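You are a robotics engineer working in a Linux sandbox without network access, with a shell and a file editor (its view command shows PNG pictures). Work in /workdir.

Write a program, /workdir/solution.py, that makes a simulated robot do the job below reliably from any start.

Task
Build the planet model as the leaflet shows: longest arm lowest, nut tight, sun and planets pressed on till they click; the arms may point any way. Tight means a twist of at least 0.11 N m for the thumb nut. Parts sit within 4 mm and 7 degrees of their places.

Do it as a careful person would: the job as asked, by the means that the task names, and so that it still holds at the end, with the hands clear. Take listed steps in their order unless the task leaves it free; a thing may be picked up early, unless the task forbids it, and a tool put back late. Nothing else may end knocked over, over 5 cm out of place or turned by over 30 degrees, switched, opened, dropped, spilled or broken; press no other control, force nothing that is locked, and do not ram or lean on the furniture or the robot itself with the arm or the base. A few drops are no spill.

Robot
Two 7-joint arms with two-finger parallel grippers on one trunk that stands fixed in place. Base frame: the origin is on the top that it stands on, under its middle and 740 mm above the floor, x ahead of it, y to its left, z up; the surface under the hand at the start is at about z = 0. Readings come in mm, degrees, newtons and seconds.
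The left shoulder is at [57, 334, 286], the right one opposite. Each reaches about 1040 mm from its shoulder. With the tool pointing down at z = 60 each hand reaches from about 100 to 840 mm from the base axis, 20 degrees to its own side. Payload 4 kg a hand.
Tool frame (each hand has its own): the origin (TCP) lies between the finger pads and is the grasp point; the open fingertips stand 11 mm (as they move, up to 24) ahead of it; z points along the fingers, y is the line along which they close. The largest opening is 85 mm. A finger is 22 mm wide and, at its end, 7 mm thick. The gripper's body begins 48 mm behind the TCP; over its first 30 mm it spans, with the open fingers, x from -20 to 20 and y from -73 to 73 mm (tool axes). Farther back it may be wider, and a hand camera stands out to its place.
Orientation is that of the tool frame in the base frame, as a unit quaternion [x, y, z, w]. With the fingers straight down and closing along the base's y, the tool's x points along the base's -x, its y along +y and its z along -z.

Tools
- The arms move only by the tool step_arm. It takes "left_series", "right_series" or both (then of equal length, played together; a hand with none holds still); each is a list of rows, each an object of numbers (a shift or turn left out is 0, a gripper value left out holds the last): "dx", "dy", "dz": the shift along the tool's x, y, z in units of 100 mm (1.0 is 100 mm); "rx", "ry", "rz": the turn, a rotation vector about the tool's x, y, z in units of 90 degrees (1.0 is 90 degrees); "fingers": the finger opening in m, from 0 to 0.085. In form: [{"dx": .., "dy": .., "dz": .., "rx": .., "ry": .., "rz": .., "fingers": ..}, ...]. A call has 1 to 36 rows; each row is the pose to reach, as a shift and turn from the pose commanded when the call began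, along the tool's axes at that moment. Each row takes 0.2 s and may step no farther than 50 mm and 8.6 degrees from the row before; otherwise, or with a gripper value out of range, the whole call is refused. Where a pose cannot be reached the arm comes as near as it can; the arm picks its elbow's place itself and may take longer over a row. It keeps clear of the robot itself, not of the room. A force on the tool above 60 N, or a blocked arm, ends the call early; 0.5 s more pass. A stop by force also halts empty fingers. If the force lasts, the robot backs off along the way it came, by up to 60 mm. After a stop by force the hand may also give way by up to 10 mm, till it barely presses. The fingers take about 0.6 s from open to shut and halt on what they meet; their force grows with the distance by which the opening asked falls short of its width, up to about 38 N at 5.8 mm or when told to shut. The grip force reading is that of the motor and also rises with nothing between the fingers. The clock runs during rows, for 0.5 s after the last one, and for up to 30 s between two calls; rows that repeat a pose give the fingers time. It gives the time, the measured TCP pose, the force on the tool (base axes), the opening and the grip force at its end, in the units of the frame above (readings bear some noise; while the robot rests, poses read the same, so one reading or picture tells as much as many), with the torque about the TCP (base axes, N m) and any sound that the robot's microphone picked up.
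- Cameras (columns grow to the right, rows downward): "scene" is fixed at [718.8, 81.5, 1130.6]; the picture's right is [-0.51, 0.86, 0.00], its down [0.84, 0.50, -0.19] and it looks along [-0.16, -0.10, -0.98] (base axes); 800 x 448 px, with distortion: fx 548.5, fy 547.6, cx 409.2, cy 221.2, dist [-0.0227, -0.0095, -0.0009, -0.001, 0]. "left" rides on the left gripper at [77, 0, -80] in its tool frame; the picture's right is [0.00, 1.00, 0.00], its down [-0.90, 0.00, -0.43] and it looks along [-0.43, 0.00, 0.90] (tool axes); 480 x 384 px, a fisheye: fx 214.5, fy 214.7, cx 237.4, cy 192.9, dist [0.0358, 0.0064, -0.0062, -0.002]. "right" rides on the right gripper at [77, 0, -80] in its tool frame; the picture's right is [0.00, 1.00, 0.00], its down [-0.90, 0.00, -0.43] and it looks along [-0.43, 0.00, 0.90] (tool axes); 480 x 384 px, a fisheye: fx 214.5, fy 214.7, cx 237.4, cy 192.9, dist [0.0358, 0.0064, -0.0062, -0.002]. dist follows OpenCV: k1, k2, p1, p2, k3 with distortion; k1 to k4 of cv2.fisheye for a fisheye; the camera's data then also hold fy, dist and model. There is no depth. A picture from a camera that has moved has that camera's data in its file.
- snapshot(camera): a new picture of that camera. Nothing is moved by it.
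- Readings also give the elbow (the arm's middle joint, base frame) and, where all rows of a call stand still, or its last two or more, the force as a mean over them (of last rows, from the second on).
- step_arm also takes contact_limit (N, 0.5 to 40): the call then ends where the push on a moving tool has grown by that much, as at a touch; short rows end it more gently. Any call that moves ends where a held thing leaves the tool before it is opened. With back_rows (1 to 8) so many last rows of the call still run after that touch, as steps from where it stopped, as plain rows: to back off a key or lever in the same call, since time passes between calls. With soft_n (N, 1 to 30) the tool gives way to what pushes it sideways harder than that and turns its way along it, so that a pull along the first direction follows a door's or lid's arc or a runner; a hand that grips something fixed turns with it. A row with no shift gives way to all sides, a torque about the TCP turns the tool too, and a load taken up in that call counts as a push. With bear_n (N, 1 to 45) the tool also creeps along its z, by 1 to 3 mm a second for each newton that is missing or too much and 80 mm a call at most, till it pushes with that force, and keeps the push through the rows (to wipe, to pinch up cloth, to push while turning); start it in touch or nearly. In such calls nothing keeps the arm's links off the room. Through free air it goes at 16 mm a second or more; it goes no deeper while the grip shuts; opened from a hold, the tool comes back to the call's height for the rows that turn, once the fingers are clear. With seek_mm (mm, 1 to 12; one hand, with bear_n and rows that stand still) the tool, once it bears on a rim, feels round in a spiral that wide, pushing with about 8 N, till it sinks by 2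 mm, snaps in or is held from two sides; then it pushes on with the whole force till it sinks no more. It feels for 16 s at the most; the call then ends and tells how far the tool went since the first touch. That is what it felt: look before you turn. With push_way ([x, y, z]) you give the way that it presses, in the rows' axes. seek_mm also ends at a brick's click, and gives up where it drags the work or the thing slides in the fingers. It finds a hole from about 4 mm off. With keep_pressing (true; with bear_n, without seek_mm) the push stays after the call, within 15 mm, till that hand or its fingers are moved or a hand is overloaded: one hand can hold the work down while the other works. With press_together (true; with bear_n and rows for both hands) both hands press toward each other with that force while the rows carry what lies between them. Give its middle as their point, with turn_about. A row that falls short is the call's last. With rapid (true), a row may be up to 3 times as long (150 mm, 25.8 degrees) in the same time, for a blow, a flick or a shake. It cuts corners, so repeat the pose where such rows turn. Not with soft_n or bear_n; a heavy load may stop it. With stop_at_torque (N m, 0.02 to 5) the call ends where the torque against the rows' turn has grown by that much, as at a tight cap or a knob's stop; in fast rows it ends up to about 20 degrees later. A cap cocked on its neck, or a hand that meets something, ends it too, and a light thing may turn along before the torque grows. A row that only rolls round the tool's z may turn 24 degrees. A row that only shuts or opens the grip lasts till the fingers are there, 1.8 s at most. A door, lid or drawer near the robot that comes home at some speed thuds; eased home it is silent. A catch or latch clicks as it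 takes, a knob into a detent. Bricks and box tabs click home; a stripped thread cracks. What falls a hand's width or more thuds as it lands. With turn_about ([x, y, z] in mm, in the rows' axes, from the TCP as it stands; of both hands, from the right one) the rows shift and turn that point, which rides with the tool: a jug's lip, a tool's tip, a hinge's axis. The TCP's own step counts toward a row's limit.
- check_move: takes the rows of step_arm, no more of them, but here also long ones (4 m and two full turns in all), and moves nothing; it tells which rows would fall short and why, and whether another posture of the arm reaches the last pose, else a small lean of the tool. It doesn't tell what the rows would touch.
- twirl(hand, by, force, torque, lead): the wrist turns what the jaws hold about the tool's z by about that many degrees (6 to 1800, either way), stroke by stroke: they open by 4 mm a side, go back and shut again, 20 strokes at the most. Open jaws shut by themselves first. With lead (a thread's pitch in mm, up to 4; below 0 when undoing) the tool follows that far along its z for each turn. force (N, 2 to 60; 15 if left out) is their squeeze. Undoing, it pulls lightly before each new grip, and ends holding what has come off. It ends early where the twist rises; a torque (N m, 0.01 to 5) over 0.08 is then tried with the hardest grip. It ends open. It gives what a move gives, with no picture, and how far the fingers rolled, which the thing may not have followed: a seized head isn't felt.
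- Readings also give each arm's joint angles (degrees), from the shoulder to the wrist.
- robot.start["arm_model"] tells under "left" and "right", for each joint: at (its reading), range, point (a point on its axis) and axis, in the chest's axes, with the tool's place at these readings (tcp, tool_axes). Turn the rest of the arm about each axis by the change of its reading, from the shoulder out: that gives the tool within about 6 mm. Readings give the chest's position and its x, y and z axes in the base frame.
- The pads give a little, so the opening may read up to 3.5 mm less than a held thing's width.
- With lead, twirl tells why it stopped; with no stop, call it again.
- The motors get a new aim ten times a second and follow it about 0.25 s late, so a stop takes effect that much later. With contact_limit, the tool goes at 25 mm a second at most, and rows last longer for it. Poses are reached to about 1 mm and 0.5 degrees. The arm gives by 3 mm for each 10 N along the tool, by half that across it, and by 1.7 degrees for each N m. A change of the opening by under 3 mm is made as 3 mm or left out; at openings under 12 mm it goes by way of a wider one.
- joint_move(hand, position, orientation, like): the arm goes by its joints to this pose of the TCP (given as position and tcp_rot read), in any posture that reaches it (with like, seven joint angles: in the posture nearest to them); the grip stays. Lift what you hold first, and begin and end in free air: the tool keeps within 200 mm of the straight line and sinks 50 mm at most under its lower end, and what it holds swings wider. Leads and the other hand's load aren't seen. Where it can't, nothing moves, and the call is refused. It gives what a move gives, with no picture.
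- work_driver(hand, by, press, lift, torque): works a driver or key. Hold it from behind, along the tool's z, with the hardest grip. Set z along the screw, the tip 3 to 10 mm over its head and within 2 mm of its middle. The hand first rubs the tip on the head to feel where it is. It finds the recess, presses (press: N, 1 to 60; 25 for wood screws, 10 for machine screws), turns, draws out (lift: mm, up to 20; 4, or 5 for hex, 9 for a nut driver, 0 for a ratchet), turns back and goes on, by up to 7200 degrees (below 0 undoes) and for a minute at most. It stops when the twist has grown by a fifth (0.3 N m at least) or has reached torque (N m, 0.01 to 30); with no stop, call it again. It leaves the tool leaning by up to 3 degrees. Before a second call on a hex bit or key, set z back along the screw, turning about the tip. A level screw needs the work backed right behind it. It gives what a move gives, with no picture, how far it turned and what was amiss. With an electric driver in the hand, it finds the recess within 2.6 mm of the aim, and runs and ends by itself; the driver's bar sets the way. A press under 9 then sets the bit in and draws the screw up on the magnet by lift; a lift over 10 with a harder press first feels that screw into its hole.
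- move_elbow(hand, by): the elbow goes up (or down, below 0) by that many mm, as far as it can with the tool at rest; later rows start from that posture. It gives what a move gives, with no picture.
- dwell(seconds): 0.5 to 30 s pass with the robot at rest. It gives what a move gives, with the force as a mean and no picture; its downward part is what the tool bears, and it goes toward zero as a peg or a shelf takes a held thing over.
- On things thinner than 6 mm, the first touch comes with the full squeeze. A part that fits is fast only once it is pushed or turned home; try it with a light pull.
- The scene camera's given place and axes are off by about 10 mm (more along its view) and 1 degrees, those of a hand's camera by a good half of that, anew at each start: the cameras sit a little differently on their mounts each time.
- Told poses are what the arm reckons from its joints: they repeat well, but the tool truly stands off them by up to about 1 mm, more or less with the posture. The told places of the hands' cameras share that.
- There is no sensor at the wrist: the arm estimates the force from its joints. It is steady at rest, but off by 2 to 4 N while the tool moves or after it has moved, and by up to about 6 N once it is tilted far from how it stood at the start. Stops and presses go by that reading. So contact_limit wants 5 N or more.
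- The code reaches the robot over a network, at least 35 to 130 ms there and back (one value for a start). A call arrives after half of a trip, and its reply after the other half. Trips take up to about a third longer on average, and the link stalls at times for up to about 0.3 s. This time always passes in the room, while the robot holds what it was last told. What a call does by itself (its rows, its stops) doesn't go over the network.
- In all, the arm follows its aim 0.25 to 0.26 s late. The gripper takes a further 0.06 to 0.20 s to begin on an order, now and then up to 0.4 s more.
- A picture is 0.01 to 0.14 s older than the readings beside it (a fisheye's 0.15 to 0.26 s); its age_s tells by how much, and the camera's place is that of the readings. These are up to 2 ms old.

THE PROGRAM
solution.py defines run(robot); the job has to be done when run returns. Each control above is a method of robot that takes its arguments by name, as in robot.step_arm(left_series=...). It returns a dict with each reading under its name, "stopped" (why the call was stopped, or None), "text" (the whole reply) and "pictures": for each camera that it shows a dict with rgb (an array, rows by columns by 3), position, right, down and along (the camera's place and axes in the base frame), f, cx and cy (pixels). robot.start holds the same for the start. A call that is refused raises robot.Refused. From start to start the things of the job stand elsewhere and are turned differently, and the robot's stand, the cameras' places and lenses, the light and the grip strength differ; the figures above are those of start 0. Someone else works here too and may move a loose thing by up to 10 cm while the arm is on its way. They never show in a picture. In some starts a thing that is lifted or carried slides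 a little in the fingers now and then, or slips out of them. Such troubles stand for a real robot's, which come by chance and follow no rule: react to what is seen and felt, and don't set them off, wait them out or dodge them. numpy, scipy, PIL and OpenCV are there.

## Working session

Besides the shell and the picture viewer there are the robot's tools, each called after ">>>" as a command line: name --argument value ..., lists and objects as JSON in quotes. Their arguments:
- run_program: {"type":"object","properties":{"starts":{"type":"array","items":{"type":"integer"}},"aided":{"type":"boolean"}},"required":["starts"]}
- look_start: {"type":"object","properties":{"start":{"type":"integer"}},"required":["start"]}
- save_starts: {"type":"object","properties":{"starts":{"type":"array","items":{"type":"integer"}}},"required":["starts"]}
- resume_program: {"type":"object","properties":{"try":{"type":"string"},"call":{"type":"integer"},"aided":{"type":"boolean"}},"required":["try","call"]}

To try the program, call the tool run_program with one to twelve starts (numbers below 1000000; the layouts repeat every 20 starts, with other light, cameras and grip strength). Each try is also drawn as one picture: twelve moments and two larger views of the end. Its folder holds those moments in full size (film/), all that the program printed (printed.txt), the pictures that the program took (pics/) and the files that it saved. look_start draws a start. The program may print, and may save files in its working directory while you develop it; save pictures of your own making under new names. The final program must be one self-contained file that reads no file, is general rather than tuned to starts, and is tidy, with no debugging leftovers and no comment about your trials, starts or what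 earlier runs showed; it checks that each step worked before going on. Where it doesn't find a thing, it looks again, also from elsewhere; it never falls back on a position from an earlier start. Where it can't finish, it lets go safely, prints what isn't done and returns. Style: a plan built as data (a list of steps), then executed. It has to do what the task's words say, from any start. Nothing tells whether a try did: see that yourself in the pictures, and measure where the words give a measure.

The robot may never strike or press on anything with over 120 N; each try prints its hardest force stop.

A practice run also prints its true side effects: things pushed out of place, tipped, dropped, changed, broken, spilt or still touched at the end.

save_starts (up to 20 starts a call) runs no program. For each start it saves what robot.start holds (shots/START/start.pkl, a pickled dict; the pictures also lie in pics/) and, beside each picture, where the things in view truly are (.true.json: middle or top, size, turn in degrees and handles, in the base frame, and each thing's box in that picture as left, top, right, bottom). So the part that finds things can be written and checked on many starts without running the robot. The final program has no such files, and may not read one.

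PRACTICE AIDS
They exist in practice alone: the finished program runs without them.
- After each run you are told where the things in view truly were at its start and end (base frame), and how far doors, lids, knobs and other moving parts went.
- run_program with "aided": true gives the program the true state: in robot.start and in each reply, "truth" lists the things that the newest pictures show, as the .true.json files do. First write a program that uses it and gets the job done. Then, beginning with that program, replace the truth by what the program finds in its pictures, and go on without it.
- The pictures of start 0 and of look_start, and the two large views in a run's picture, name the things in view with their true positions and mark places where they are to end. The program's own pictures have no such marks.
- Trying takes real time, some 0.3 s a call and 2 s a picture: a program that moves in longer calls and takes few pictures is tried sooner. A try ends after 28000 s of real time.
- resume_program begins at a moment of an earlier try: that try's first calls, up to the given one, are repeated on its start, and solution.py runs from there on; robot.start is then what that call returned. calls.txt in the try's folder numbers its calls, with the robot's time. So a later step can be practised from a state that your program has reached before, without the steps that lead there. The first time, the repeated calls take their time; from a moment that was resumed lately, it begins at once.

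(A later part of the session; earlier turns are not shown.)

```bash
cd /workdir/dev; cat p6_model.py
```

```text
# ---------------------------------------------------------------- the model's parts, and finding them

HUB_RADIUS, HUB_HEIGHT, BAR_WIDTH = 25.0, 9.1, 12.0
PIN_FOOT = PIN_TOP - 6.0
GRIP_PITCHES = (0, -10, 10, -20, 20, -32, 32, -45, 45, 60)
PLAN_STEP = 1.5
CLEAR_CONTRAST = (0.35, 0.15, 0.2)


class Plan:
    """The table and the board seen from above, at several heights over them, without the things that are known."""

    def __init__(self, views, room, known, middle, reach):
        self.views = [view.without(np.concatenate([known, room.leaflet_filling()])) for view in views]
        self.bench, middle = room.bench, room.bench.to_local(middle)[:2]
        self.low = np.maximum(middle - reach, np.maximum(room.table[0], -room.board[:2] - 260) - 30)
        self.grid = plan_grid(room.bench, self.low, np.minimum(middle + reach, room.table[1] + 30), PLAN_STEP, 0.0)
        self.grid[..., 2] = room.floor_height(self.grid)
        local = room.bench.to_local(self.grid)[..., :2]
        self.on_table = ((local > room.table[0]) & (local < room.table[1])).all(-1)
        self.free, self.pictures = (room.wall_distance(self.grid) > 0).astype(np.uint8), {}

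    def pixels(self, points):
        return (self.bench.to_local(points)[..., :2] - self.low)[..., ::-1] / PLAN_STEP

    def tones(self, height):
        if height not in self.pictures:
            self.pictures[height] = plan_picture(self.views, self.grid + UP * height, 330)
        return np.where(self.free[..., None], self.pictures[height], np.float32("nan"))

    def peaks(self, score, least, apart):
        """The places where a score is at its highest, best first."""
        score = disc(score, 0, 0.2 * apart)
        highest = score == ndimage.maximum_filter(score, 2 * int(apart / PLAN_STEP) + 1)
        cells = np.argwhere(self.on_table & highest & (score > least))
        return sorted(((score[tuple(cell)], self.grid[tuple(cell)]) for cell in cells), key=lambda peak: -peak[0])

    def pegs(self):
        """Small things that stand on the mat, as balls."""
        tones = self.tones(4)
        middle, round_it = seen_mean(tones, 0, 2), seen_mean(tones, 6.5, 9.5)
        score = contrast(middle, round_it) * np.isfinite(middle[..., 0]) * disc(likeness(tones, (-0.15, 0, 0), (0.5, 0.08, 0.08)), 6.5, 9.5) ** 3
        return np.reshape([[*(spot + UP * 4), 4.0] for _, spot in self.peaks(score, 0.4, 6) if spot[2] > 0], (-1, 4))

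    def take_out(self, part):
        for ball in part.filling():
            cv2.circle(self.free, self.pixels(ball[:3]).round().astype(int).tolist(), round(ball[3] / PLAN_STEP + 1), 0, -1)


def disc(image, inner, outer):
    return ring_mean(image, inner / PLAN_STEP, outer / PLAN_STEP)


def seen_mean(tones, inner, outer):
    seen = disc(np.isfinite(tones).astype(np.float32), inner, outer)
    return disc(np.nan_to_num(tones), inner, outer) / np.where(seen > 0.4, seen, np.float32("nan"))


def contrast(a, b):
    """From 0 for equal tones towards 1 for clearly different ones."""
    return np.tanh(np.nan_to_num(np.linalg.norm((a - b) / CLEAR_CONTRAST, axis=-1), nan=0.6))


def ring_filling(radius, size, count):
    return np.column_stack([circle(np.zeros(3), UP, radius, count)[0], np.full(count, size)])


def seen_share(views, points, tone, spread):
    """How much these points have a tone in the views, and the share of them that is visible."""
    tones = np.concatenate([view.tones(points(view.eye)) for view in views])
    visible = np.isfinite(tones[:, 0])
    return likeness(tones, tone, spread).sum() / max(visible.sum(), 1), visible.mean()


class Part:
    """A piece of the model. Its frame lies in the middle of its body, with z along its hole."""

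    hole, leeway, least_sure = 0.0, (4, 4, 3, 0.01, 0.01, 0.01), 0.27
    leeway_in_hand = (0.5, 0.15, 0.7, 0.01, 0.01, 0.01)

    def __init__(self, name, radius, half_height, tone, spread):
        self.name, self.radius, self.half_height, self.tone, self.spread = name, radius, half_height, tone, spread
        self.balls, self.depth = np.array([[0, 0, 0, radius]]), min(half_height - 1.5, 9.0)
        self.pose = self.last_seen = self.holder = self.grip = self.taken = self.width = None
        self.mounted, self.stood_upright, self.not_at, self.poor_grips = False, False, [], []

    def filling(self, pose=None):
        """Balls (x, y, z, radius) that fill the part."""
        return np.column_stack([(pose or self.pose).to_world(self.balls[:, :3]), self.balls[:, 3]])

    def colour(self, views, pose):
        """How much of the part's colour is at a pose, and how much of that place the views show."""
        return seen_share(views, lambda eye: circle(pose.p, eye - pose.p, 0.55 * self.radius, 16)[0], self.tone, self.spread)

    def match(self, plan):
        """How much each place of the plan has this part's colour and hole, and differs from all that is round it."""
        tones = plan.tones(min((9, 13, 24), key=lambda height: abs(height - self.half_height * (2 if self.hole else 1))))
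        body = (self.hole and self.hole + 1.5, 0.8 * self.radius)
        inside, near = seen_mean(tones, *body), seen_mean(tones, 0, 2)
        shifts = circle(np.zeros(3), UP, (self.radius + 3.5) / PLAN_STEP, 12)[0][:, :2].round().astype(int)
        apart = np.sort([contrast(np.roll(near, shift, (0, 1)), inside) for shift in shifts], 0)[1:4].mean(0)
        blurred = 0.85 * likeness(tones, 0.65 * np.array(self.tone), self.spread) * (self.radius < 10)
        score = disc(np.maximum(likeness(tones, self.tone, self.spread), blurred), *body) * apart
        return score * np.clip(0.6 + 0.6 * np.nan_to_num(inside - near)[..., 0], 0.6, 1) if self.hole else score

    def candidates(self, plan):
        return [(score, Pose(spot + UP * self.half_height)) for score, spot in plan.peaks(self.match(plan), 0.2, self.radius)]

    def ways_to_lie(self, pose):
        return [pose]

    def fit_once(self, views, pose, reaches):
        return fit_pose(views, self.outline, pose, self.leeway, reaches)

    def fit(self, views, pose):
        """The part's pose from its outline, beginning with each way in which it may lie there."""
        best, chosen = 0.0, pose
        for guess in self.ways_to_lie(pose):
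            fitted, quality = self.fit_once(views, guess, (6, 4, 2.5))
            if quality > best + 0.02:
                best, chosen = quality, fitted
            if best > 0.85:
                break
        return self.fit_once(views, chosen, (2.5, 1.5))

    def search(self, plan):
        """The likeliest pose in a plan, or None."""
        sure, chosen = self.least_sure, None
        candidates = [entry for entry in self.candidates(plan) if all(norm(entry[1].p - spot) > 10 for spot in self.not_at)]
        for score, rough in candidates[:4]:
            if score > sure:
                pose, quality = self.fit(best_views(plan.views, rough.p, 3), rough)
                if score * quality > sure:
                    sure, chosen = score * quality, pose
        return chosen

    def fit_in_hand(self, view):
        """Correct how the part sits between the fingers: near where it was taken, unless it has slid."""
        guess, spread = view.tool @ Pose(self.taken, self.grip.R), np.r_[self.leeway_in_hand, 30 / self.radius]
        pose, quality = fit_pose([view], self.outline, guess, spread, (5, 3, 2, 1.5), view.tool.R)
        if quality < 0.55 or norm(pose.p - guess.p) > 1.3:
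            tries = [fit_pose([view], self.outline, guess.shifted(view.tool.R[:, 2] * slid), spread * (2.5, 1, 4, 1, 1, 1, 1),
                              (7, 4, 2.5, 1.5), view.tool.R) for slid in (0, 5)]
            pose, quality = max(tries + [(pose, quality - 0.03)], key=lambda entry: entry[1])
            if quality > 0.3:
                self.taken = view.tool.to_local(pose.p)
        if quality > 0.3:
            self.grip = view.tool.inverse() @ pose
        return quality

    def hole_axes(self):
        return [self.pose.R[:, 2]]

    def grips(self):
        """Ways to take the part as (cost, the tool's pose, width): across its hole, and as nearly along it as can be."""
        for axis in self.hole_axes():
            tipped = np.add.outer([bearing(axis), bearing(-axis)], [0, -12, 12, -25, 25, -45, 45]).ravel()
            for yaw, pitch in itertools.product(range(0, 360, 15) if axis[2] > 0.97 else tipped, GRIP_PITCHES):
                R = tool_axes(yaw, pitch)
                left_over = angle_between(axis, -R[:, 2]) + 60 * abs(axis @ R[:, 1])
                for depth, offset in itertools.product(sorted({self.depth, min(self.depth, 3.5)}), (0, -3, 3, -6, 6)):
                    tcp = self.pose.p - R @ [offset, 0, tip_reach(2 * self.radius) - depth]
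                    cost = left_over + 0.25 * abs(pitch) + 0.25 * offset ** 2 + 1.5 * (self.depth - depth)
                    yield cost, Pose(tcp, R), 2 * self.radius


class Ball(Part):
    """The socket opens towards -z."""

    def __init__(self, name, radius, tone, spread, socket=2.3):
        super().__init__(name, radius, radius - 0.3, tone, spread)
        self.body, self.socket = radius, socket

    def outline(self, eye):
        return sphere_outline(np.zeros(3), self.radius, eye)

    def find_socket(self, views, middle):
        """The direction from the ball's middle to a dark spot of the socket's size, or None where none is seen."""
        number = np.arange(1500) + 0.5
        height, angle = 1 - number / 750, number * math.pi * (3 - math.sqrt(5))
        directions = np.column_stack([np.sqrt(1 - height ** 2) * np.cos(angle), np.sqrt(1 - height ** 2) * np.sin(angle), height])
        apart = np.arccos(np.clip(directions @ directions.T, -1, 1)) * self.body / self.socket
        spot, round_it, points = apart < 0.75, (apart > 1.3) & (apart < 2.0), middle + self.body * directions
        darkness, weights = np.zeros(len(points)), np.full(len(points), 0.05)
        for view in views:
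            facing = (unit(view.eye - points) * directions).sum(1)
            light = tone_of(sample(view.whole if self.holder else view.rgb, view.project(points)))[:, 0]
            seen = np.isfinite(light) & (facing > 0.25)
            inside, outside = (area @ np.where(seen, light, 0) / np.maximum(area @ seen.astype(float), 1) for area in (spot, round_it))
            weight = facing.clip(0) ** 2 * (spot @ seen.astype(float) > 0.7 * spot.sum(1))
            darkness, weights = darkness + weight * (outside - inside), weights + weight
        darkness /= weights
        self.dark = darkness.max()
        if darkness.max() < 0.4:
            return None
        return unit(((darkness - 0.7 * darkness.max()).clip(0) * (apart[darkness.argmax()] < 1.5)) @ directions)


class RingedBall(Ball):
    """Saturn: the radius is that of the ring."""

    leeway = (4, 4, 3, 10, 10, 0.01)

    def __init__(self, name, radius, tone, spread):
        super().__init__(name, radius, tone, spread)
        self.body, self.half_height = 12.0, 11.7
        self.balls = np.concatenate([[[0, 0, 0, self.body]], ring_filling(radius - 2.5, 2.5, 24)])

    def outline(self, eye):
        rim = arc(np.zeros(3), UP, self.radius, eye, 180 if abs(unit(eye)[2]) > 0.65 else 135, 48)
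        return joined(rim, arc(np.zeros(3), eye, self.body, UP * eye[2] + 1e-3, 75, 16))

    def ways_to_lie(self, pose):
        return [pose] + [Pose(pose.p, turn(25 * heading(angle))) for angle in range(0, 360, 60)]


class Ring(Part):
    hole, leeway, least_sure = 4.5, (4, 4, 3, 12, 12, 12), 0.13
    leeway_in_hand = (0.6, 0.15, 0.8, 0.5, 4, 0.01)

    def __init__(self, name, radius, half_height, tone, spread):
        super().__init__(name, radius, half_height, tone, spread)
        self.balls = ring_filling(radius - half_height + 1, half_height, 10)

    def outline(self, eye):
        return drum_outline(self.radius, self.half_height, self.hole, eye)

    def ways_to_lie(self, pose):
        leaning = [Pose(pose.p + UP * 2, turn(30 * heading(angle))) for angle in range(0, 360, 45)]
        on_edge = [Pose(pose.p + UP * (self.radius - self.half_height), turn(90 * heading(angle))) for angle in range(0, 180, 30)]
        return [pose] + leaning + on_edge

    def fit_once(self, views, pose, reaches):
        """The fit counts for less where the hole would have to show dark and doesn't."""
        pose, quality = super().fit_once(views, pose, reaches)
        dark = []
        for view in views:
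            facing = unit(pose.to_local(view.eye))[2]
            face = pose.to_world(UP * math.copysign(self.half_height, facing))
            hole, rim = (view.tones(circle(face, pose.R[:, 2], radius, 12)[0])[:, 0].mean() for radius in (2, 7.5))
            dark.append(np.clip((rim - hole) / 0.4, 0, 1) if abs(facing) > 0.4 else 0.6)
        return pose, quality * (0.5 + 0.5 * np.mean(np.nan_to_num(dark, nan=0.6)))

    def hole_axes(self):
        return [axis for axis in (self.pose.R[:, 2], -self.pose.R[:, 2]) if axis[2] > -0.3]


class Arm(Part):
    """The bar runs along x; at its end the riser carries the pin for the planet."""

    hole, leeway, least_sure = 4.5, (4, 4, 4, 8, 8, 4), 0.18
    leeway_in_hand = (0.7, 0.5, 1.0, 2, 5, 2)

    def __init__(self, name, level, reach, tone, spread):
        super().__init__(name, HUB_RADIUS, HUB_HEIGHT / 2, (0.1, 0.25, -0.76), (0.7, 0.08, 0.15))
        self.reach, self.bar_tone, self.bar_spread = reach, tone, spread
        self.seat = FIRST_SEAT + (level + 0.5) * HUB_HEIGHT
        self.pin = np.array([reach, 0, PIN_TOP - self.seat])
        bar = [(x, y, 0, 3) for x in np.arange(reach + 3, HUB_RADIUS, -5) for y in (-3, 3)]
        riser = [(reach, 0, z, 3) for z in np.arange(self.pin[2] - 3, 3, -4)]
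        self.balls = np.concatenate([ring_filling(20.5, 4.5, 22), ring_filling(12, 4.5, 10), bar, riser])

    def bar_outline(self, eye, start):
        end = self.reach + 5
        return joined(*(line((start, y, z), (end, y, z), int(min(end - start, 100) / 3))
                        for y in (-6, 6) for z in [-2.5 if eye[1] * y > 36 else 2.5]))

    def outline(self, eye):
        return joined(drum_outline(HUB_RADIUS - 0.25, self.half_height - 0.3, self.hole, eye), self.bar_outline(eye, HUB_RADIUS + 3))

    def pin_outline(self, eye):
        """The pin, the riser and the bar's end, counted from the pin's top."""
        foot, cap, root = -UP * 6, -UP * 2, -UP * min(self.pin[2] - 4, 50)
        points, directions = self.bar_outline(eye + self.pin, max(HUB_RADIUS + 3, self.reach - 30))
        return joined(rod_outline(root, foot, 3, eye, 20), rod_outline(foot + UP, cap, 2, eye, 4),
                      arc(cap, eye - cap, 2, UP, 70, 7), (points - self.pin, directions))

    def bar_colour(self, views, pose):
        bar = pose.to_world(line((HUB_RADIUS + 3, 0, 2.5), (self.reach + 4, 0, 2.5), 30)[0])
        return seen_share(views, lambda eye: bar, self.bar_tone, self.bar_spread)

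    def ways_to_lie(self, pose):
        return [pose] + [Pose(at_height(pose.p, height), turn(14 * heading(angle)) @ pose.R)
                         for height in (11, 19) for angle in range(0, 360, 90)]

    def bar_scores(self, tones_at, hub):
        """For each whole degree of heading, how much a bar of this arm's colour stands out there."""
        lines = np.array([[(x, y, 0) for x in np.linspace(HUB_RADIUS + 4, self.reach + 4, 30)] for y in (-3, 3, -10, 10)])
        seen = tones_at(hub + np.array([lines @ turn(UP * angle).T for angle in range(360)]))
        edges = likeness(seen[:, :2], self.bar_tone, self.bar_spread) * contrast(seen[:, :2], seen[:, 2:]) ** 2
        return np.sqrt(edges.mean(-1).prod(1))

    def candidates(self, plan):
        """Brass hubs, each with the headings in which this arm's bar may leave it."""
        tones, found = seen_mean(plan.tones(9), 0, 1), []
        for score, spot in plan.peaks(self.match(plan), 0.25, HUB_RADIUS):
            bar = self.bar_scores(lambda points: sample(tones, plan.pixels(points)), spot)
            for angle in np.flatnonzero((bar == ndimage.maximum_filter1d(bar, 31, mode="wrap")) & (bar > 0.15)):
                found.append((score * bar[angle], Pose(spot + UP * self.half_height, turn(UP * angle))))
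        return sorted(found, key=lambda entry: -entry[0])

    def grips(self):
        """By the bar with the camera over the hub, or by the hub's rim; the tool follows the arm's tilt if it can."""
        tilt = rotvec_of(turn_onto(self.pose.R[:, 2], UP))
        post = self.pose.to_world(line((0, 0, 0), UP * (POST_TOP - self.seat), 25)[0])
        places = [(abs(x - 48) / 2, (x, 0, 0), 180, BAR_WIDTH) for x in (48, 40, 55, 70) if x < self.reach - 24]
        places += [(self.reach / 4 + abs(yaw) / 15, (0, 0, 0), yaw, 2 * HUB_RADIUS) for yaw in range(-180, 180, 15)]
        for (cost, place, yaw, width), level, depth in itertools.product(places, (0, 0.5, 1), (3.5, 2.5, 1.5)):
            R = turn(level * tilt) @ self.pose.R @ tool_axes(yaw)
            tool, boxes = Pose(self.pose.to_world(place) - R[:, 2] * (tip_reach(width) - depth), R), gripper_boxes(width)
            meets_post = box_distance(tool.to_local(post)[:, None], boxes[:, :3], boxes[:, 3:]).min() < 8.5
            yield cost + level * norm(tilt) + 8 * (3.5 - depth) + 60 * meets_post, tool, width


def model_parts():
    """All parts by name, the easiest to tell first."""
    planets = {  # radius, its pin's distance from the post, tone, spread of the tone
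        "Neptune": (10.3, 205, (-0.1, 0.14, 0.68), (0.7, 0.15, 0.2)),
        "Uranus": (10.3, 181, (0.1, -0.64, 0.0), (0.7, 0.2, 0.12)),
        "Saturn": (19.8, 150, (0.2, 0.21, -0.68), (0.7, 0.08, 0.2)),
        "Jupiter": (15.3, 116, (0.1, 0.53, -0.47), (0.7, 0.12, 0.15)),
        "Mars": (7.8, 92, (-0.2, 0.83, -0.08), (0.7, 0.25, 0.15)),
        "Earth": (9.3, 73, (-0.15, -0.44, 0.35), (0.7, 0.2, 0.4)),
        "Venus": (8.6, 54, (0.55, 0.07, -0.04), (0.45, 0.08, 0.1)),
        "Mercury": (7.3, 36, (-0.55, 0.31, -0.24), (0.5, 0.08, 0.11))}
    parts = [Arm(f"{name} arm", level, *planet[1:]) for level, (name, planet) in enumerate(planets.items())]
    parts += [Ball("sun", 24.0, (0.1, 0.35, -1.05), (0.7, 0.18, 0.25), socket=4.0)]
    parts += [(RingedBall if name == "Saturn" else Ball)(name, planet[0], *planet[2:]) for name, planet in planets.items()]
    parts[-1:-1] = [Ring("collar", 10.8, 6.0, (-0.05, 0.24, -0.68), (0.7, 0.08, 0.16)),
                    Ring("nut", 13.6, 7.0, (-0.7, 0.03, 0.02), (0.5, 0.07, 0.08))]
    return {part.name: part for part in parts}
```

```bash
cd /workdir/dev; cat p7_shop.py p8_skills.py
```

```text
# ---------------------------------------------------------------- moving about without touching anything

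CARRY_HEIGHT = 200.0


def viewing_pose(target, distance, axes, back=10.0, aside=0.0):
    """The tool's pose that shows a point at this distance from the camera, back degrees towards the fingers."""
    ahead = np.array([77 - distance * math.sin(math.radians(back)), aside, distance * math.cos(math.radians(back)) - 80])
    return Pose(target - axes @ ahead, axes)


class Workshop:
    """The two hands and all that is known about the things around them."""

    def __init__(self, robot):
        readings = {name: value for name, value in robot.start.items() if name.startswith(("left_", "right_"))}
        self.robot, self.hands = robot, [Hand(robot, side, readings) for side in ("left", "right")]
        self.room = self.post = None
        self.parts, self.pegs, self.resting = model_parts(), np.zeros((0, 4)), {}

    def other(self, hand):
        return self.hands[hand is self.hands[0]]

    def nearer_hands(self, point):
        return sorted(self.hands, key=lambda hand: -point[1] * hand.links.column[1])

    def held_by(self, hand):
        return [part for part in self.parts.values() if part.holder is hand]

    def obstacles(self, without=()):
        """Balls (x, y, z, radius) that fill the post, the pegs and all parts that are not held."""
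        post = [[*at_height(self.post, z), 4.5] for z in np.arange(POST_TOP - 4, FIRST_SEAT, -5)]
        parts = [part.filling() for part in self.parts.values() if part.pose and not part.holder and part not in without]
        return np.concatenate([post, self.pegs] + parts)

    def ground_distance(self, points):
        from_post = np.linalg.norm(points[..., :2] - self.post[:2], axis=-1)
        dial = np.maximum(from_post - DIAL_RADIUS - 1, points[..., 2] - np.where(from_post < 28, FIRST_SEAT, DIAL_TOP))
        return np.minimum(self.room.floor_distance(points), dial)

    def gripper_room(self, pose, gap, obstacles):
        """The room that the gripper has at a pose beyond what it needs; the pads need least."""
        boxes = gripper_boxes(gap)
        needed = np.array([1.0] * 4 + [4.0] * 4 + [4.5] * 7)
        corners = pose.to_world(box_points(boxes))
        room = min((self.ground_distance(corners).min(1) - needed + 0.4).min(),
                   (self.room.wall_distance(corners).min(1) - needed - 8).min())
        near = obstacles[np.linalg.norm(obstacles[:, :3] - pose.p + 150 * pose.R[:, 2], axis=1) < 250]
        if len(near):
            gaps = box_distance(pose.to_local(near[:, :3])[:, None], boxes[:, :3], boxes[:, 3:]) - near[:, 3:]
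            room = min(room, (gaps - needed).min())
        return room

    def arm_room(self, hand, pose, other_at_rest=True):
        """The degrees or millimetres that the arm has to spare at a pose; below zero it cannot be there."""
        q = hand.links.solve(pose)
        if q is None:
            return -99.0
        links = hand.links.middle_line(q)
        room = min(hand.links.slack(q) - 3, self.room.wall_distance(links[:-4]).min() - 75, links[:-4, 2].min() - 90)
        if other_at_rest and self.other(hand) in self.resting:
            room = min(room, np.linalg.norm(links[:, None] - self.resting[self.other(hand)][1], axis=-1).min() - 180)
        return room

    def load_room(self, balls, obstacles):
        """The room that a part with this filling would have."""
        between = np.linalg.norm(balls[:, None, :3] - obstacles[:, :3], axis=-1) - obstacles[:, 3]
        nearest = [between.min(1), self.ground_distance(balls[:, :3]), self.room.wall_distance(balls[:, :3]) - 8]
        return (np.minimum.reduce(nearest) - balls[:, 3]).min()

    def room_at(self, hand, pose, obstacles, gap=None):
        loads = [self.load_room(part.filling(pose @ part.grip), obstacles) for part in self.held_by(hand)]
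        return min([self.gripper_room(pose, hand.gap if gap is None else gap, obstacles)] + loads)

    def can_stay(self, hand, pose, gap=None, room=8):
        return self.arm_room(hand, pose) > 2 and self.room_at(hand, pose, self.obstacles(), gap) > room

    def ways(self, hand, goal):
        """Lists of poses that lead to a goal, the shortest first."""
        start = hand.pose
        yield [goal]
        for height, back, by_way_of in itertools.product((CARRY_HEIGHT, 260, 330), (0, 70), (None, "arc", "post")):
            first, last = backed(start, back), backed(goal, back)
            up, down = (Pose(at_height(end.p, max(end.p[2], height)), end.R) for end in (first, last))
            middle = []
            if by_way_of == "arc":
                halfway = hand.between(up, down, 15)
                halfway = halfway[len(halfway) // 2]
                middle = [halfway.shifted(120 * unit(at_height(halfway.p - hand.links.column, 0)))]
            elif by_way_of == "post":
                middle = [Pose(at_height(self.post, height), end.R) for end in (start, goal)]
            yield [first, up, *middle, down, last, goal]

    def is_free(self, hand, way, gap, other_at_rest):
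        """Close to things, the hand may only go straight up and down or along its fingers."""
        obstacles, start = self.obstacles(), hand.pose
        for goal in way:
            shift, poses = goal.p - start.p, hand.between(start, goal, 12)
            straight = min(norm(shift[:2]), norm((shift @ goal.R)[:2])) < 4 and norm(rotvec_of(goal.R.T @ start.R)) < 6
            ends = min(self.room_at(hand, end, obstacles, gap) for end in (start, goal))
            needed = np.clip(ends - 1.5, -np.inf if straight else 5, 12)
            if (any(self.room_at(hand, pose, obstacles, gap) < needed for pose in poses)
                    or any(self.arm_room(hand, pose, other_at_rest) < -3 for pose in poses[3::4])):
                return False
            start = goal
        return True

    def elbow_leeway(self, hand, way):
        postures = [q for q in map(hand.links.solve, [hand.pose] + hand.path(way)) if q is not None]
        return min([self.room.wall_distance(hand.links.forward(q)[1][3]) - 85 for q in postures] + [200.0])

    def travel(self, hand, goal, gap=None, other_at_rest=True):
        """Go to a pose by the first of several ways that is free."""
        if other_at_rest:
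            self.rest(self.other(hand))
        for way in self.ways(hand, goal):
            way = [pose for pose, before in zip(way, [hand.pose] + way)
                   if pose is goal or norm(pose.p - before.p) > 1 or not np.allclose(pose.R, before.R)]
            if self.is_free(hand, way, max(hand.gap, gap or 0), other_at_rest):
                return hand.move(*way, gap=gap, leeway=self.elbow_leeway(hand, way))
        raise Trouble(f"the {hand.side} hand has no free way to {goal.p.round()}")

    def choose_resting_pose(self, hand):
        outward = np.sign(hand.links.column[1])
        poses = (Pose(hand.links.column + reach * heading(outward * angle) + UP * 340, tool_axes(outward * angle))
                 for angle in (25, 10, -5) for reach in (290, 380))
        pose = next((pose for pose in poses if self.can_stay(hand, pose, 85)), hand.pose)
        self.resting[hand] = pose, hand.links.middle_line(hand.links.solve(pose))

    def rest(self, hand):
        pose = self.resting[hand][0]
        if norm(pose.p - hand.pose.p) > 10:
            self.travel(hand, pose, other_at_rest=False)

    def outward(self, hand, point):
        """The yaw at which the camera faces away from the shoulder and the last joint is at its middle."""
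        return bearing(point - hand.links.column)

    def look_at(self, point, distance, hands=None, yaw=None, aside=0.0):
        """A list with a view of a point from above, by the first hand and pose that can give it; or an empty one."""
        for pitch, farther, turned in itertools.product((0, 20, 40, -20), (0, 40, 100), (0, 45, -45, 90, -90, 140, -140)):
            for hand in hands or self.nearer_hands(point):
                axes = tool_axes((self.outward(hand, point) if yaw is None else yaw) + turned, pitch)
                pose, gap = viewing_pose(point, distance + farther, axes, aside=aside), None if self.held_by(hand) else 85
                if self.can_stay(hand, pose, gap) and any(self.is_free(hand, way, gap, True) for way in self.ways(hand, pose)):
                    self.travel(hand, pose, gap)
                    return [hand.look()]
        return []

    def find_room(self):
        """Find the model's base, the board and the leaflet, and turn both cameras outward."""
        views = [View(hand, self.robot.start["pictures"][hand.side]) for hand in self.hands]
        for hand in self.hands:
            hand.swing_to(Pose(at_height(hand.pose.p, 350), tool_axes(self.outward(hand, hand.pose.p))))
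            views.append(hand.look())
        self.post = find_dial(views)
        if self.post is None:
            raise Trouble("the model's base is not to be seen")
        for hand in self.hands:
            balance_colours(hand, [view for view in views if view.hand is hand], self.post)
        self.room = Room(views, self.post, [hand.links.column for hand in self.hands] + [np.zeros(3)])
        for hand in self.hands:
            self.choose_resting_pose(hand)
        return views

    def calibrate(self, hand):
        """Look at the dial from several sides to learn how this hand's camera truly sits."""
        views, dial = [], self.post + UP * DIAL_TOP
        for yaw, pitch, distance, back, aside in ((70, 0, 260, 10, 0), (0, 0, 260, 15, -110), (0, 0, 200, 0, 0),
                                                  (0, 0, 260, 15, 110), (0, 25, 260, 15, 0), (-70, 0, 340, 10, 0),
                                                  (-70, 0, 210, 5, 0)):
            pose = viewing_pose(dial, distance, tool_axes(self.outward(hand, dial) + yaw, pitch), back, aside)
            if self.can_stay(hand, pose):
                self.travel(hand, pose)
                views.append(hand.look())
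        self.post = fit_mount(hand, views)
        balance_colours(hand, views, self.post)
        return views

    def survey(self, hand, distance=290.0, rows=5):
        """Views of the board and the table round it, on this hand's side."""
        depth, length, _ = self.room.board
        spots = [(x, y) for number, y in enumerate(np.linspace(-length - 70, length + 30, rows))
                 for x in (-depth - 30, depth - 60)[::1 if number % 2 else -1]]
        points = [self.room.bench.to_world([x, y, 0]) for x, y in spots]
        points = [point for point in points if self.nearer_hands(point)[0] is hand]
        return [view for point in points[::1 if hand.side == "left" else -1] for view in self.look_at(point, distance)]

# ---------------------------------------------------------------- finding, taking and turning over parts

OPENING = 16.0
MOST_LEAN = 47.0


class Handling(Workshop):
    def loose_parts(self):
        return [part for part in self.parts.values() if not part.mounted and not part.holder]

    def base_filling(self):
        spots = [(x, y) for x, y in itertools.product(range(-80, 81, 8), repeat=2) if math.hypot(x, y) < 80]
        return np.array([[*(self.post + (x, y, DIAL_TOP - 8)), 8.0] for x, y in spots])

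    def find(self, views, wanted, middle, reach):
        """Search the views for these loose parts, within reach of a point; those not found become unknown."""
        for part in wanted:
            part.pose = None
        self.pegs = self.pegs[np.abs(self.room.bench.to_local(self.pegs[:, :3]) - self.room.bench.to_local(middle)).max(1) > reach / 2]
        for arms in (True, False):
            known = self.obstacles()
            plan = Plan(views, self.room, np.concatenate([known, self.base_filling()]), middle, reach)
            for part in wanted:
                if isinstance(part, Arm) == arms:
                    part.pose = part.search(plan)
                    if part.pose:
                        plan.take_out(part)
        pegs = plan.pegs()
        self.pegs = np.concatenate([self.pegs, pegs[np.linalg.norm(pegs[:, :2] - middle[:2], axis=1) < 0.7 * reach]])

    def take_stock(self):
        """Calibrate both cameras, look over the whole table and find every part."""
        views = self.find_room()
        for hand in self.hands:
            views += self.calibrate(hand) + self.survey(hand)
        self.room = Room(views, self.post, self.room.columns)
        self.find(views, self.loose_parts(), self.post, 1400)

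    def is_gone(self, views, part):
        others = self.obstacles(without=[part])
        colour, seen = part.colour([view.without(others) for view in views], part.pose)
        return seen > 0.5 and colour < 0.2

    def review(self, views, part, middle, reach=170.0):
        """Find a part anew, and with it any neighbour that is no longer where it was."""
        moved = [other for other in self.loose_parts()
                 if other is part or not other.pose or norm(other.pose.p - middle) < reach and self.is_gone(views, other)]
        self.find(views, moved, middle, reach)

    def search_for(self, part, last_seen):
        """Look for a lost part round where it was, and then all over the table."""
        if last_seen is not None:
            views = [view for aside in (-70, 70) for view in self.look_at(at_height(last_seen, 0), 300, aside=aside)]
            self.review(views, part, last_seen, 260)
        for distance, rows in ((290, 5), (220, 8)):
            if not part.pose:
                views = [view for hand in self.hands for view in self.survey(hand, distance, rows)]
                self.review(views, part, self.post, 1400)
        if not part.pose:
            part.not_at.clear()
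            raise Trouble(f"{part.name} is nowhere to be seen")

    def locate(self, part):
        """Measure from close by how a loose part lies; returns the views."""
        last_seen = part.last_seen
        for _ in range(4):
            if not part.pose:
                self.search_for(part, last_seen)
            before, grasp = part.pose, self.choose_grasp(part, rough=True)
            hands, yaw = ([grasp[0]], swing_and_twist(grasp[1].R)[1]) if grasp else (None, None)
            views = [view for aside in (-50, 50) for view in self.look_at(before.p, 165, hands, yaw, aside)]
            self.review(views, part, before.p)
            if part.pose and norm(part.pose.p - before.p) < 25:
                if isinstance(part, Ball):
                    self.orient_ball(part, views, before)
                return views
            last_seen = before.p
            part.not_at.append(before.p)
        raise Trouble(f"{part.name} is not where it seemed to be")

    def orient_ball(self, ball, views, before):
        """A socket that does not show from above points downward: as it did before, or straight down."""
        others = self.obstacles(without=[ball])
        socket = ball.find_socket([view.without(others) for view in views], ball.pose.p)
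        if socket is not None:
            ball.pose = Pose(ball.pose.p, turn_onto(-UP, socket))
        elif not isinstance(ball, RingedBall):
            axis = before.R[:, 2]
            ball.pose = Pose(ball.pose.p, turn_onto(UP, unit(at_height(axis, max(axis[2], 0.45)))))

    def choose_grasp(self, part, rough=False):
        """The best way to take a part that the gripper has room for, as (hand, pose, width); or None."""
        others, everything = self.obstacles(without=[part]), self.obstacles()
        best, chosen = np.inf, None
        for cost, pose, width in sorted(part.grips(), key=lambda grip: grip[0]):
            if cost >= best or rough and chosen:
                break
            cost += 25 * sum(norm(rotvec_of(pose.R.T @ R)) < 25 for R in part.poor_grips)
            tight = pose.shifted(UP * 3 * rough)
            if cost >= best or min(self.gripper_room(tight, width, others), self.gripper_room(tight, width + OPENING, everything)) < 0:
                continue
            cost += 3 * max(0, 6 - self.gripper_room(pose.shifted(UP * 6), width + OPENING, others))
            for rank, hand in enumerate(self.nearer_hands(pose.p)):
                swing = norm(rotvec_of(pose.R.T @ hand.pose.R)) if norm(hand.pose.p - pose.p) < 200 else 180
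                total = cost + 6 * rank + swing / 30
                if total < best:
                    slack = min(self.arm_room(hand, backed(pose, by)) for by in (0, 45))
                    total += max(0, 25 - slack) / 3
                    if slack > 2 and total < best and min(self.gripper_room(backed(pose, by), width + OPENING, everything) for by in (15, 30, 45)) > 0:
                        best, chosen = total, (hand, pose, width)
        return chosen

    def pick(self, part):
        views = self.locate(part)
        grasp = self.choose_grasp(part)
        if not grasp:
            self.pegs = self.pegs[np.linalg.norm(self.pegs[:, :3] - part.pose.p, axis=1) > 60]
            grasp = self.choose_grasp(part)
        if not grasp:
            raise Trouble(f"there is no room to take {part.name}")
        hand, pose, width = grasp
        self.travel(hand, backed(pose, 45), width + OPENING)
        view, planned = hand.look(), part.pose
        if self.is_gone([view], part):
            part.last_seen, part.pose = planned.p, None
            raise Trouble(f"{part.name} has been moved")
        others = self.obstacles(without=[part])
        part.pose = part.fit_once([seen.without(others) for seen in views + [view]], planned, (2.5, 1.5))[0]
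        pose = pose.shifted(at_height(part.pose.p - planned.p, 0))
        part.poor_grips.append(pose.R)
        hand.move(backed(pose, 22))
        touched = hand.feel(pose, 7)["stopped"]
        if touched and norm(hand.pose.p - pose.p) > 2.5:
            hand.move(backed(pose, 45))
            raise Trouble(f"the fingers met something beside {part.name}")
        hand.settle(backed(hand.pose, 0.7) if touched else pose, 0.7)
        hand.fingers(0)
        if not width - 3.8 < hand.gap < width + 1.8:
            held = hand.gap
            hand.fingers(width + OPENING)
            hand.move(backed(pose, 45))
            part.not_at += [part.pose.p] * (held < 9)
            raise Trouble(f"the fingers shut to {held:.0f} mm instead of holding {part.name}")
        part.holder, part.width, part.grip = hand, hand.gap, hand.pose.inverse() @ part.pose
        part.grip.p[1] *= isinstance(part, Arm) and width == BAR_WIDTH
        part.taken, part.stood_upright = part.grip.p, part.pose.R[2, 2] > 0.97
        part.not_at.clear()
        self.lift(hand)
        part.poor_grips.clear()

    def lift(self, hand, by=45.0):
        """Straight up if that is free, else back along the fingers."""
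        ways = [[hand.pose.shifted(UP * by)], [hand.pose.shifted(UP * 2), backed(hand.pose, by).shifted(UP * 2)]]
        hand.move(*next((way for way in ways if self.is_free(hand, way, hand.gap, True)), ways[1]))
        self.check_hold(hand)

    def check_hold(self, hand):
        for part in self.held_by(hand):
            if hand.gap < part.width - 3.0:
                part.last_seen, part.pose, part.holder = hand.pose.p, None, None
                raise Trouble(f"{part.name} slipped out of the fingers")

    def let_go(self, part, opening=OPENING):
        """Open a little so that the part settles between the fingers, then further, and draw back."""
        hand = part.holder
        part.pose, part.holder = hand.pose @ part.grip, None
        hand.fingers(max(part.width + 4, 12), 4)
        hand.fingers(part.width + opening)
        self.lift(hand)

    def inspect_socket(self, ball):
        """Show a held ball to the other hand's camera, to see which way its socket points."""
        holder, viewer = ball.holder, self.other(ball.holder)
        side = 1 if holder.side == "left" else -1
        for x, height in itertools.product((450, 510, 390, 570), (250, 310)):
            looking = Pose([x, side * 60, height], tool_axes(side * 90, 90))
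            spot, axes = looking.to_world([62, 0, -15 - 2 * max(0, ball.radius - 12)]), tool_axes(-side * 90, 80)
            showing = Pose(spot - axes @ ball.grip.p, axes)
            if all(self.arm_room(hand, pose, False) > 2 and self.room_at(hand, pose, self.obstacles()) > 12
                   for hand, pose in ((holder, showing), (viewer, looking))):
                break
        else:
            raise Trouble("there is no room to look under the ball")
        self.travel(holder, showing)
        ball.fit_in_hand(holder.look())
        self.travel(viewer, backed(looking, 110), 85, other_at_rest=False)
        viewer.move(looking)
        view = viewer.look()
        viewer.move(backed(looking, 110))
        self.check_hold(holder)
        seen = fit_pose([view], ball.outline, holder.pose @ ball.grip, (2, 2, 2, 0.01, 0.01, 0.01), (9, 5, 3, 2))[0]
        socket = ball.find_socket([view], seen.p)
        if socket is None:
            axis = ball.grip.R[:, 2]
            ball.grip = Pose(ball.grip.p, turn_onto(UP, unit(at_height(axis + [1e-3, 0, 0], max(axis[2], 0.0)))))
        elif angle_between(socket @ holder.pose.R, -ball.grip.R[:, 2]) > 12 or not ball.stood_upright:
            ball.grip = Pose(ball.grip.p, turn_onto(-UP, socket @ holder.pose.R))

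    def set_down(self, part):
        """Put a held part on a roomy spot of the mat, turned as nearly upright as the fingers allow."""
        hand, obstacles = part.holder, self.obstacles()
        axis = part.grip.R[:, 2] * (np.sign(-part.grip.R[2, 2]) if isinstance(part, Ring) else 1)
        righting = rotvec_of(turn_onto(axis, -UP))
        for share in np.linspace(min(1, 50 / (norm(righting) + 1e-6)), 0, 16):
            R = POINTING_DOWN @ turn(share * righting)
            balls = part.filling(Pose(np.zeros(3), R) @ part.grip)
            lowest_part, lowest_finger = (balls[:, 2] - balls[:, 3]).min(), (box_points(gripper_boxes(part.width + 4)) @ R.T)[..., 2].min()
            if lowest_part - lowest_finger < 3.5:
                break
        height = BOARD_TOP - min(lowest_part - 0.3, lowest_finger - 0.8)
        spots = plan_grid(self.room.bench, 35 - self.room.board[:2], self.room.board[:2] - 35, 25, BOARD_TOP).reshape(-1, 3)
        tall = obstacles[obstacles[:, 2] > 20]
        roomy = np.minimum.reduce([np.linalg.norm(spots[:, None, :2] - obstacles[:, :2], axis=-1).min(1) * 3,
                                   np.linalg.norm(spots[:, None, :2] - tall[:, :2], axis=-1).min(1),
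                                   np.linalg.norm(spots - self.post, axis=1) - DIAL_RADIUS, self.room.wall_distance(spots) - 40])
        merit = roomy.clip(max=110) - np.linalg.norm(spots - hand.pose.p, axis=1) / 25
        for spot, yaw in itertools.product(spots[np.argsort(-merit)[:40]], (0, 180, 45, -45, 90, -90, 135, -135)):
            axes = turn(UP * (self.outward(hand, spot) + yaw)) @ R
            pose = Pose(at_height(spot - axes @ part.grip.p, height), axes)
            left = axes @ axis
            again = Pose(spot + UP * 25, tool_axes(bearing(-left), min(55, angle_between(left, UP)))) if left[2] < 0.9 else pose.shifted(UP * 20)
            if (self.arm_room(hand, pose) > 8 and self.room_at(hand, pose.shifted(UP * 6), obstacles, part.width + OPENING) > 4
                    and self.can_stay(hand, pose.shifted(UP * 30), room=15)
                    and any(self.arm_room(either, again) > 5 for either in self.hands) and self.gripper_room(again, 40, obstacles) > 0):
                self.travel(hand, pose.shifted(UP * 15))
                hand.feel(pose, 6)
                self.let_go(part)
                part.pose = part.pose.shifted(UP * (BOARD_TOP - height - lowest_part))
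                return
        raise Trouble(f"there is no room to put {part.name} down")
```

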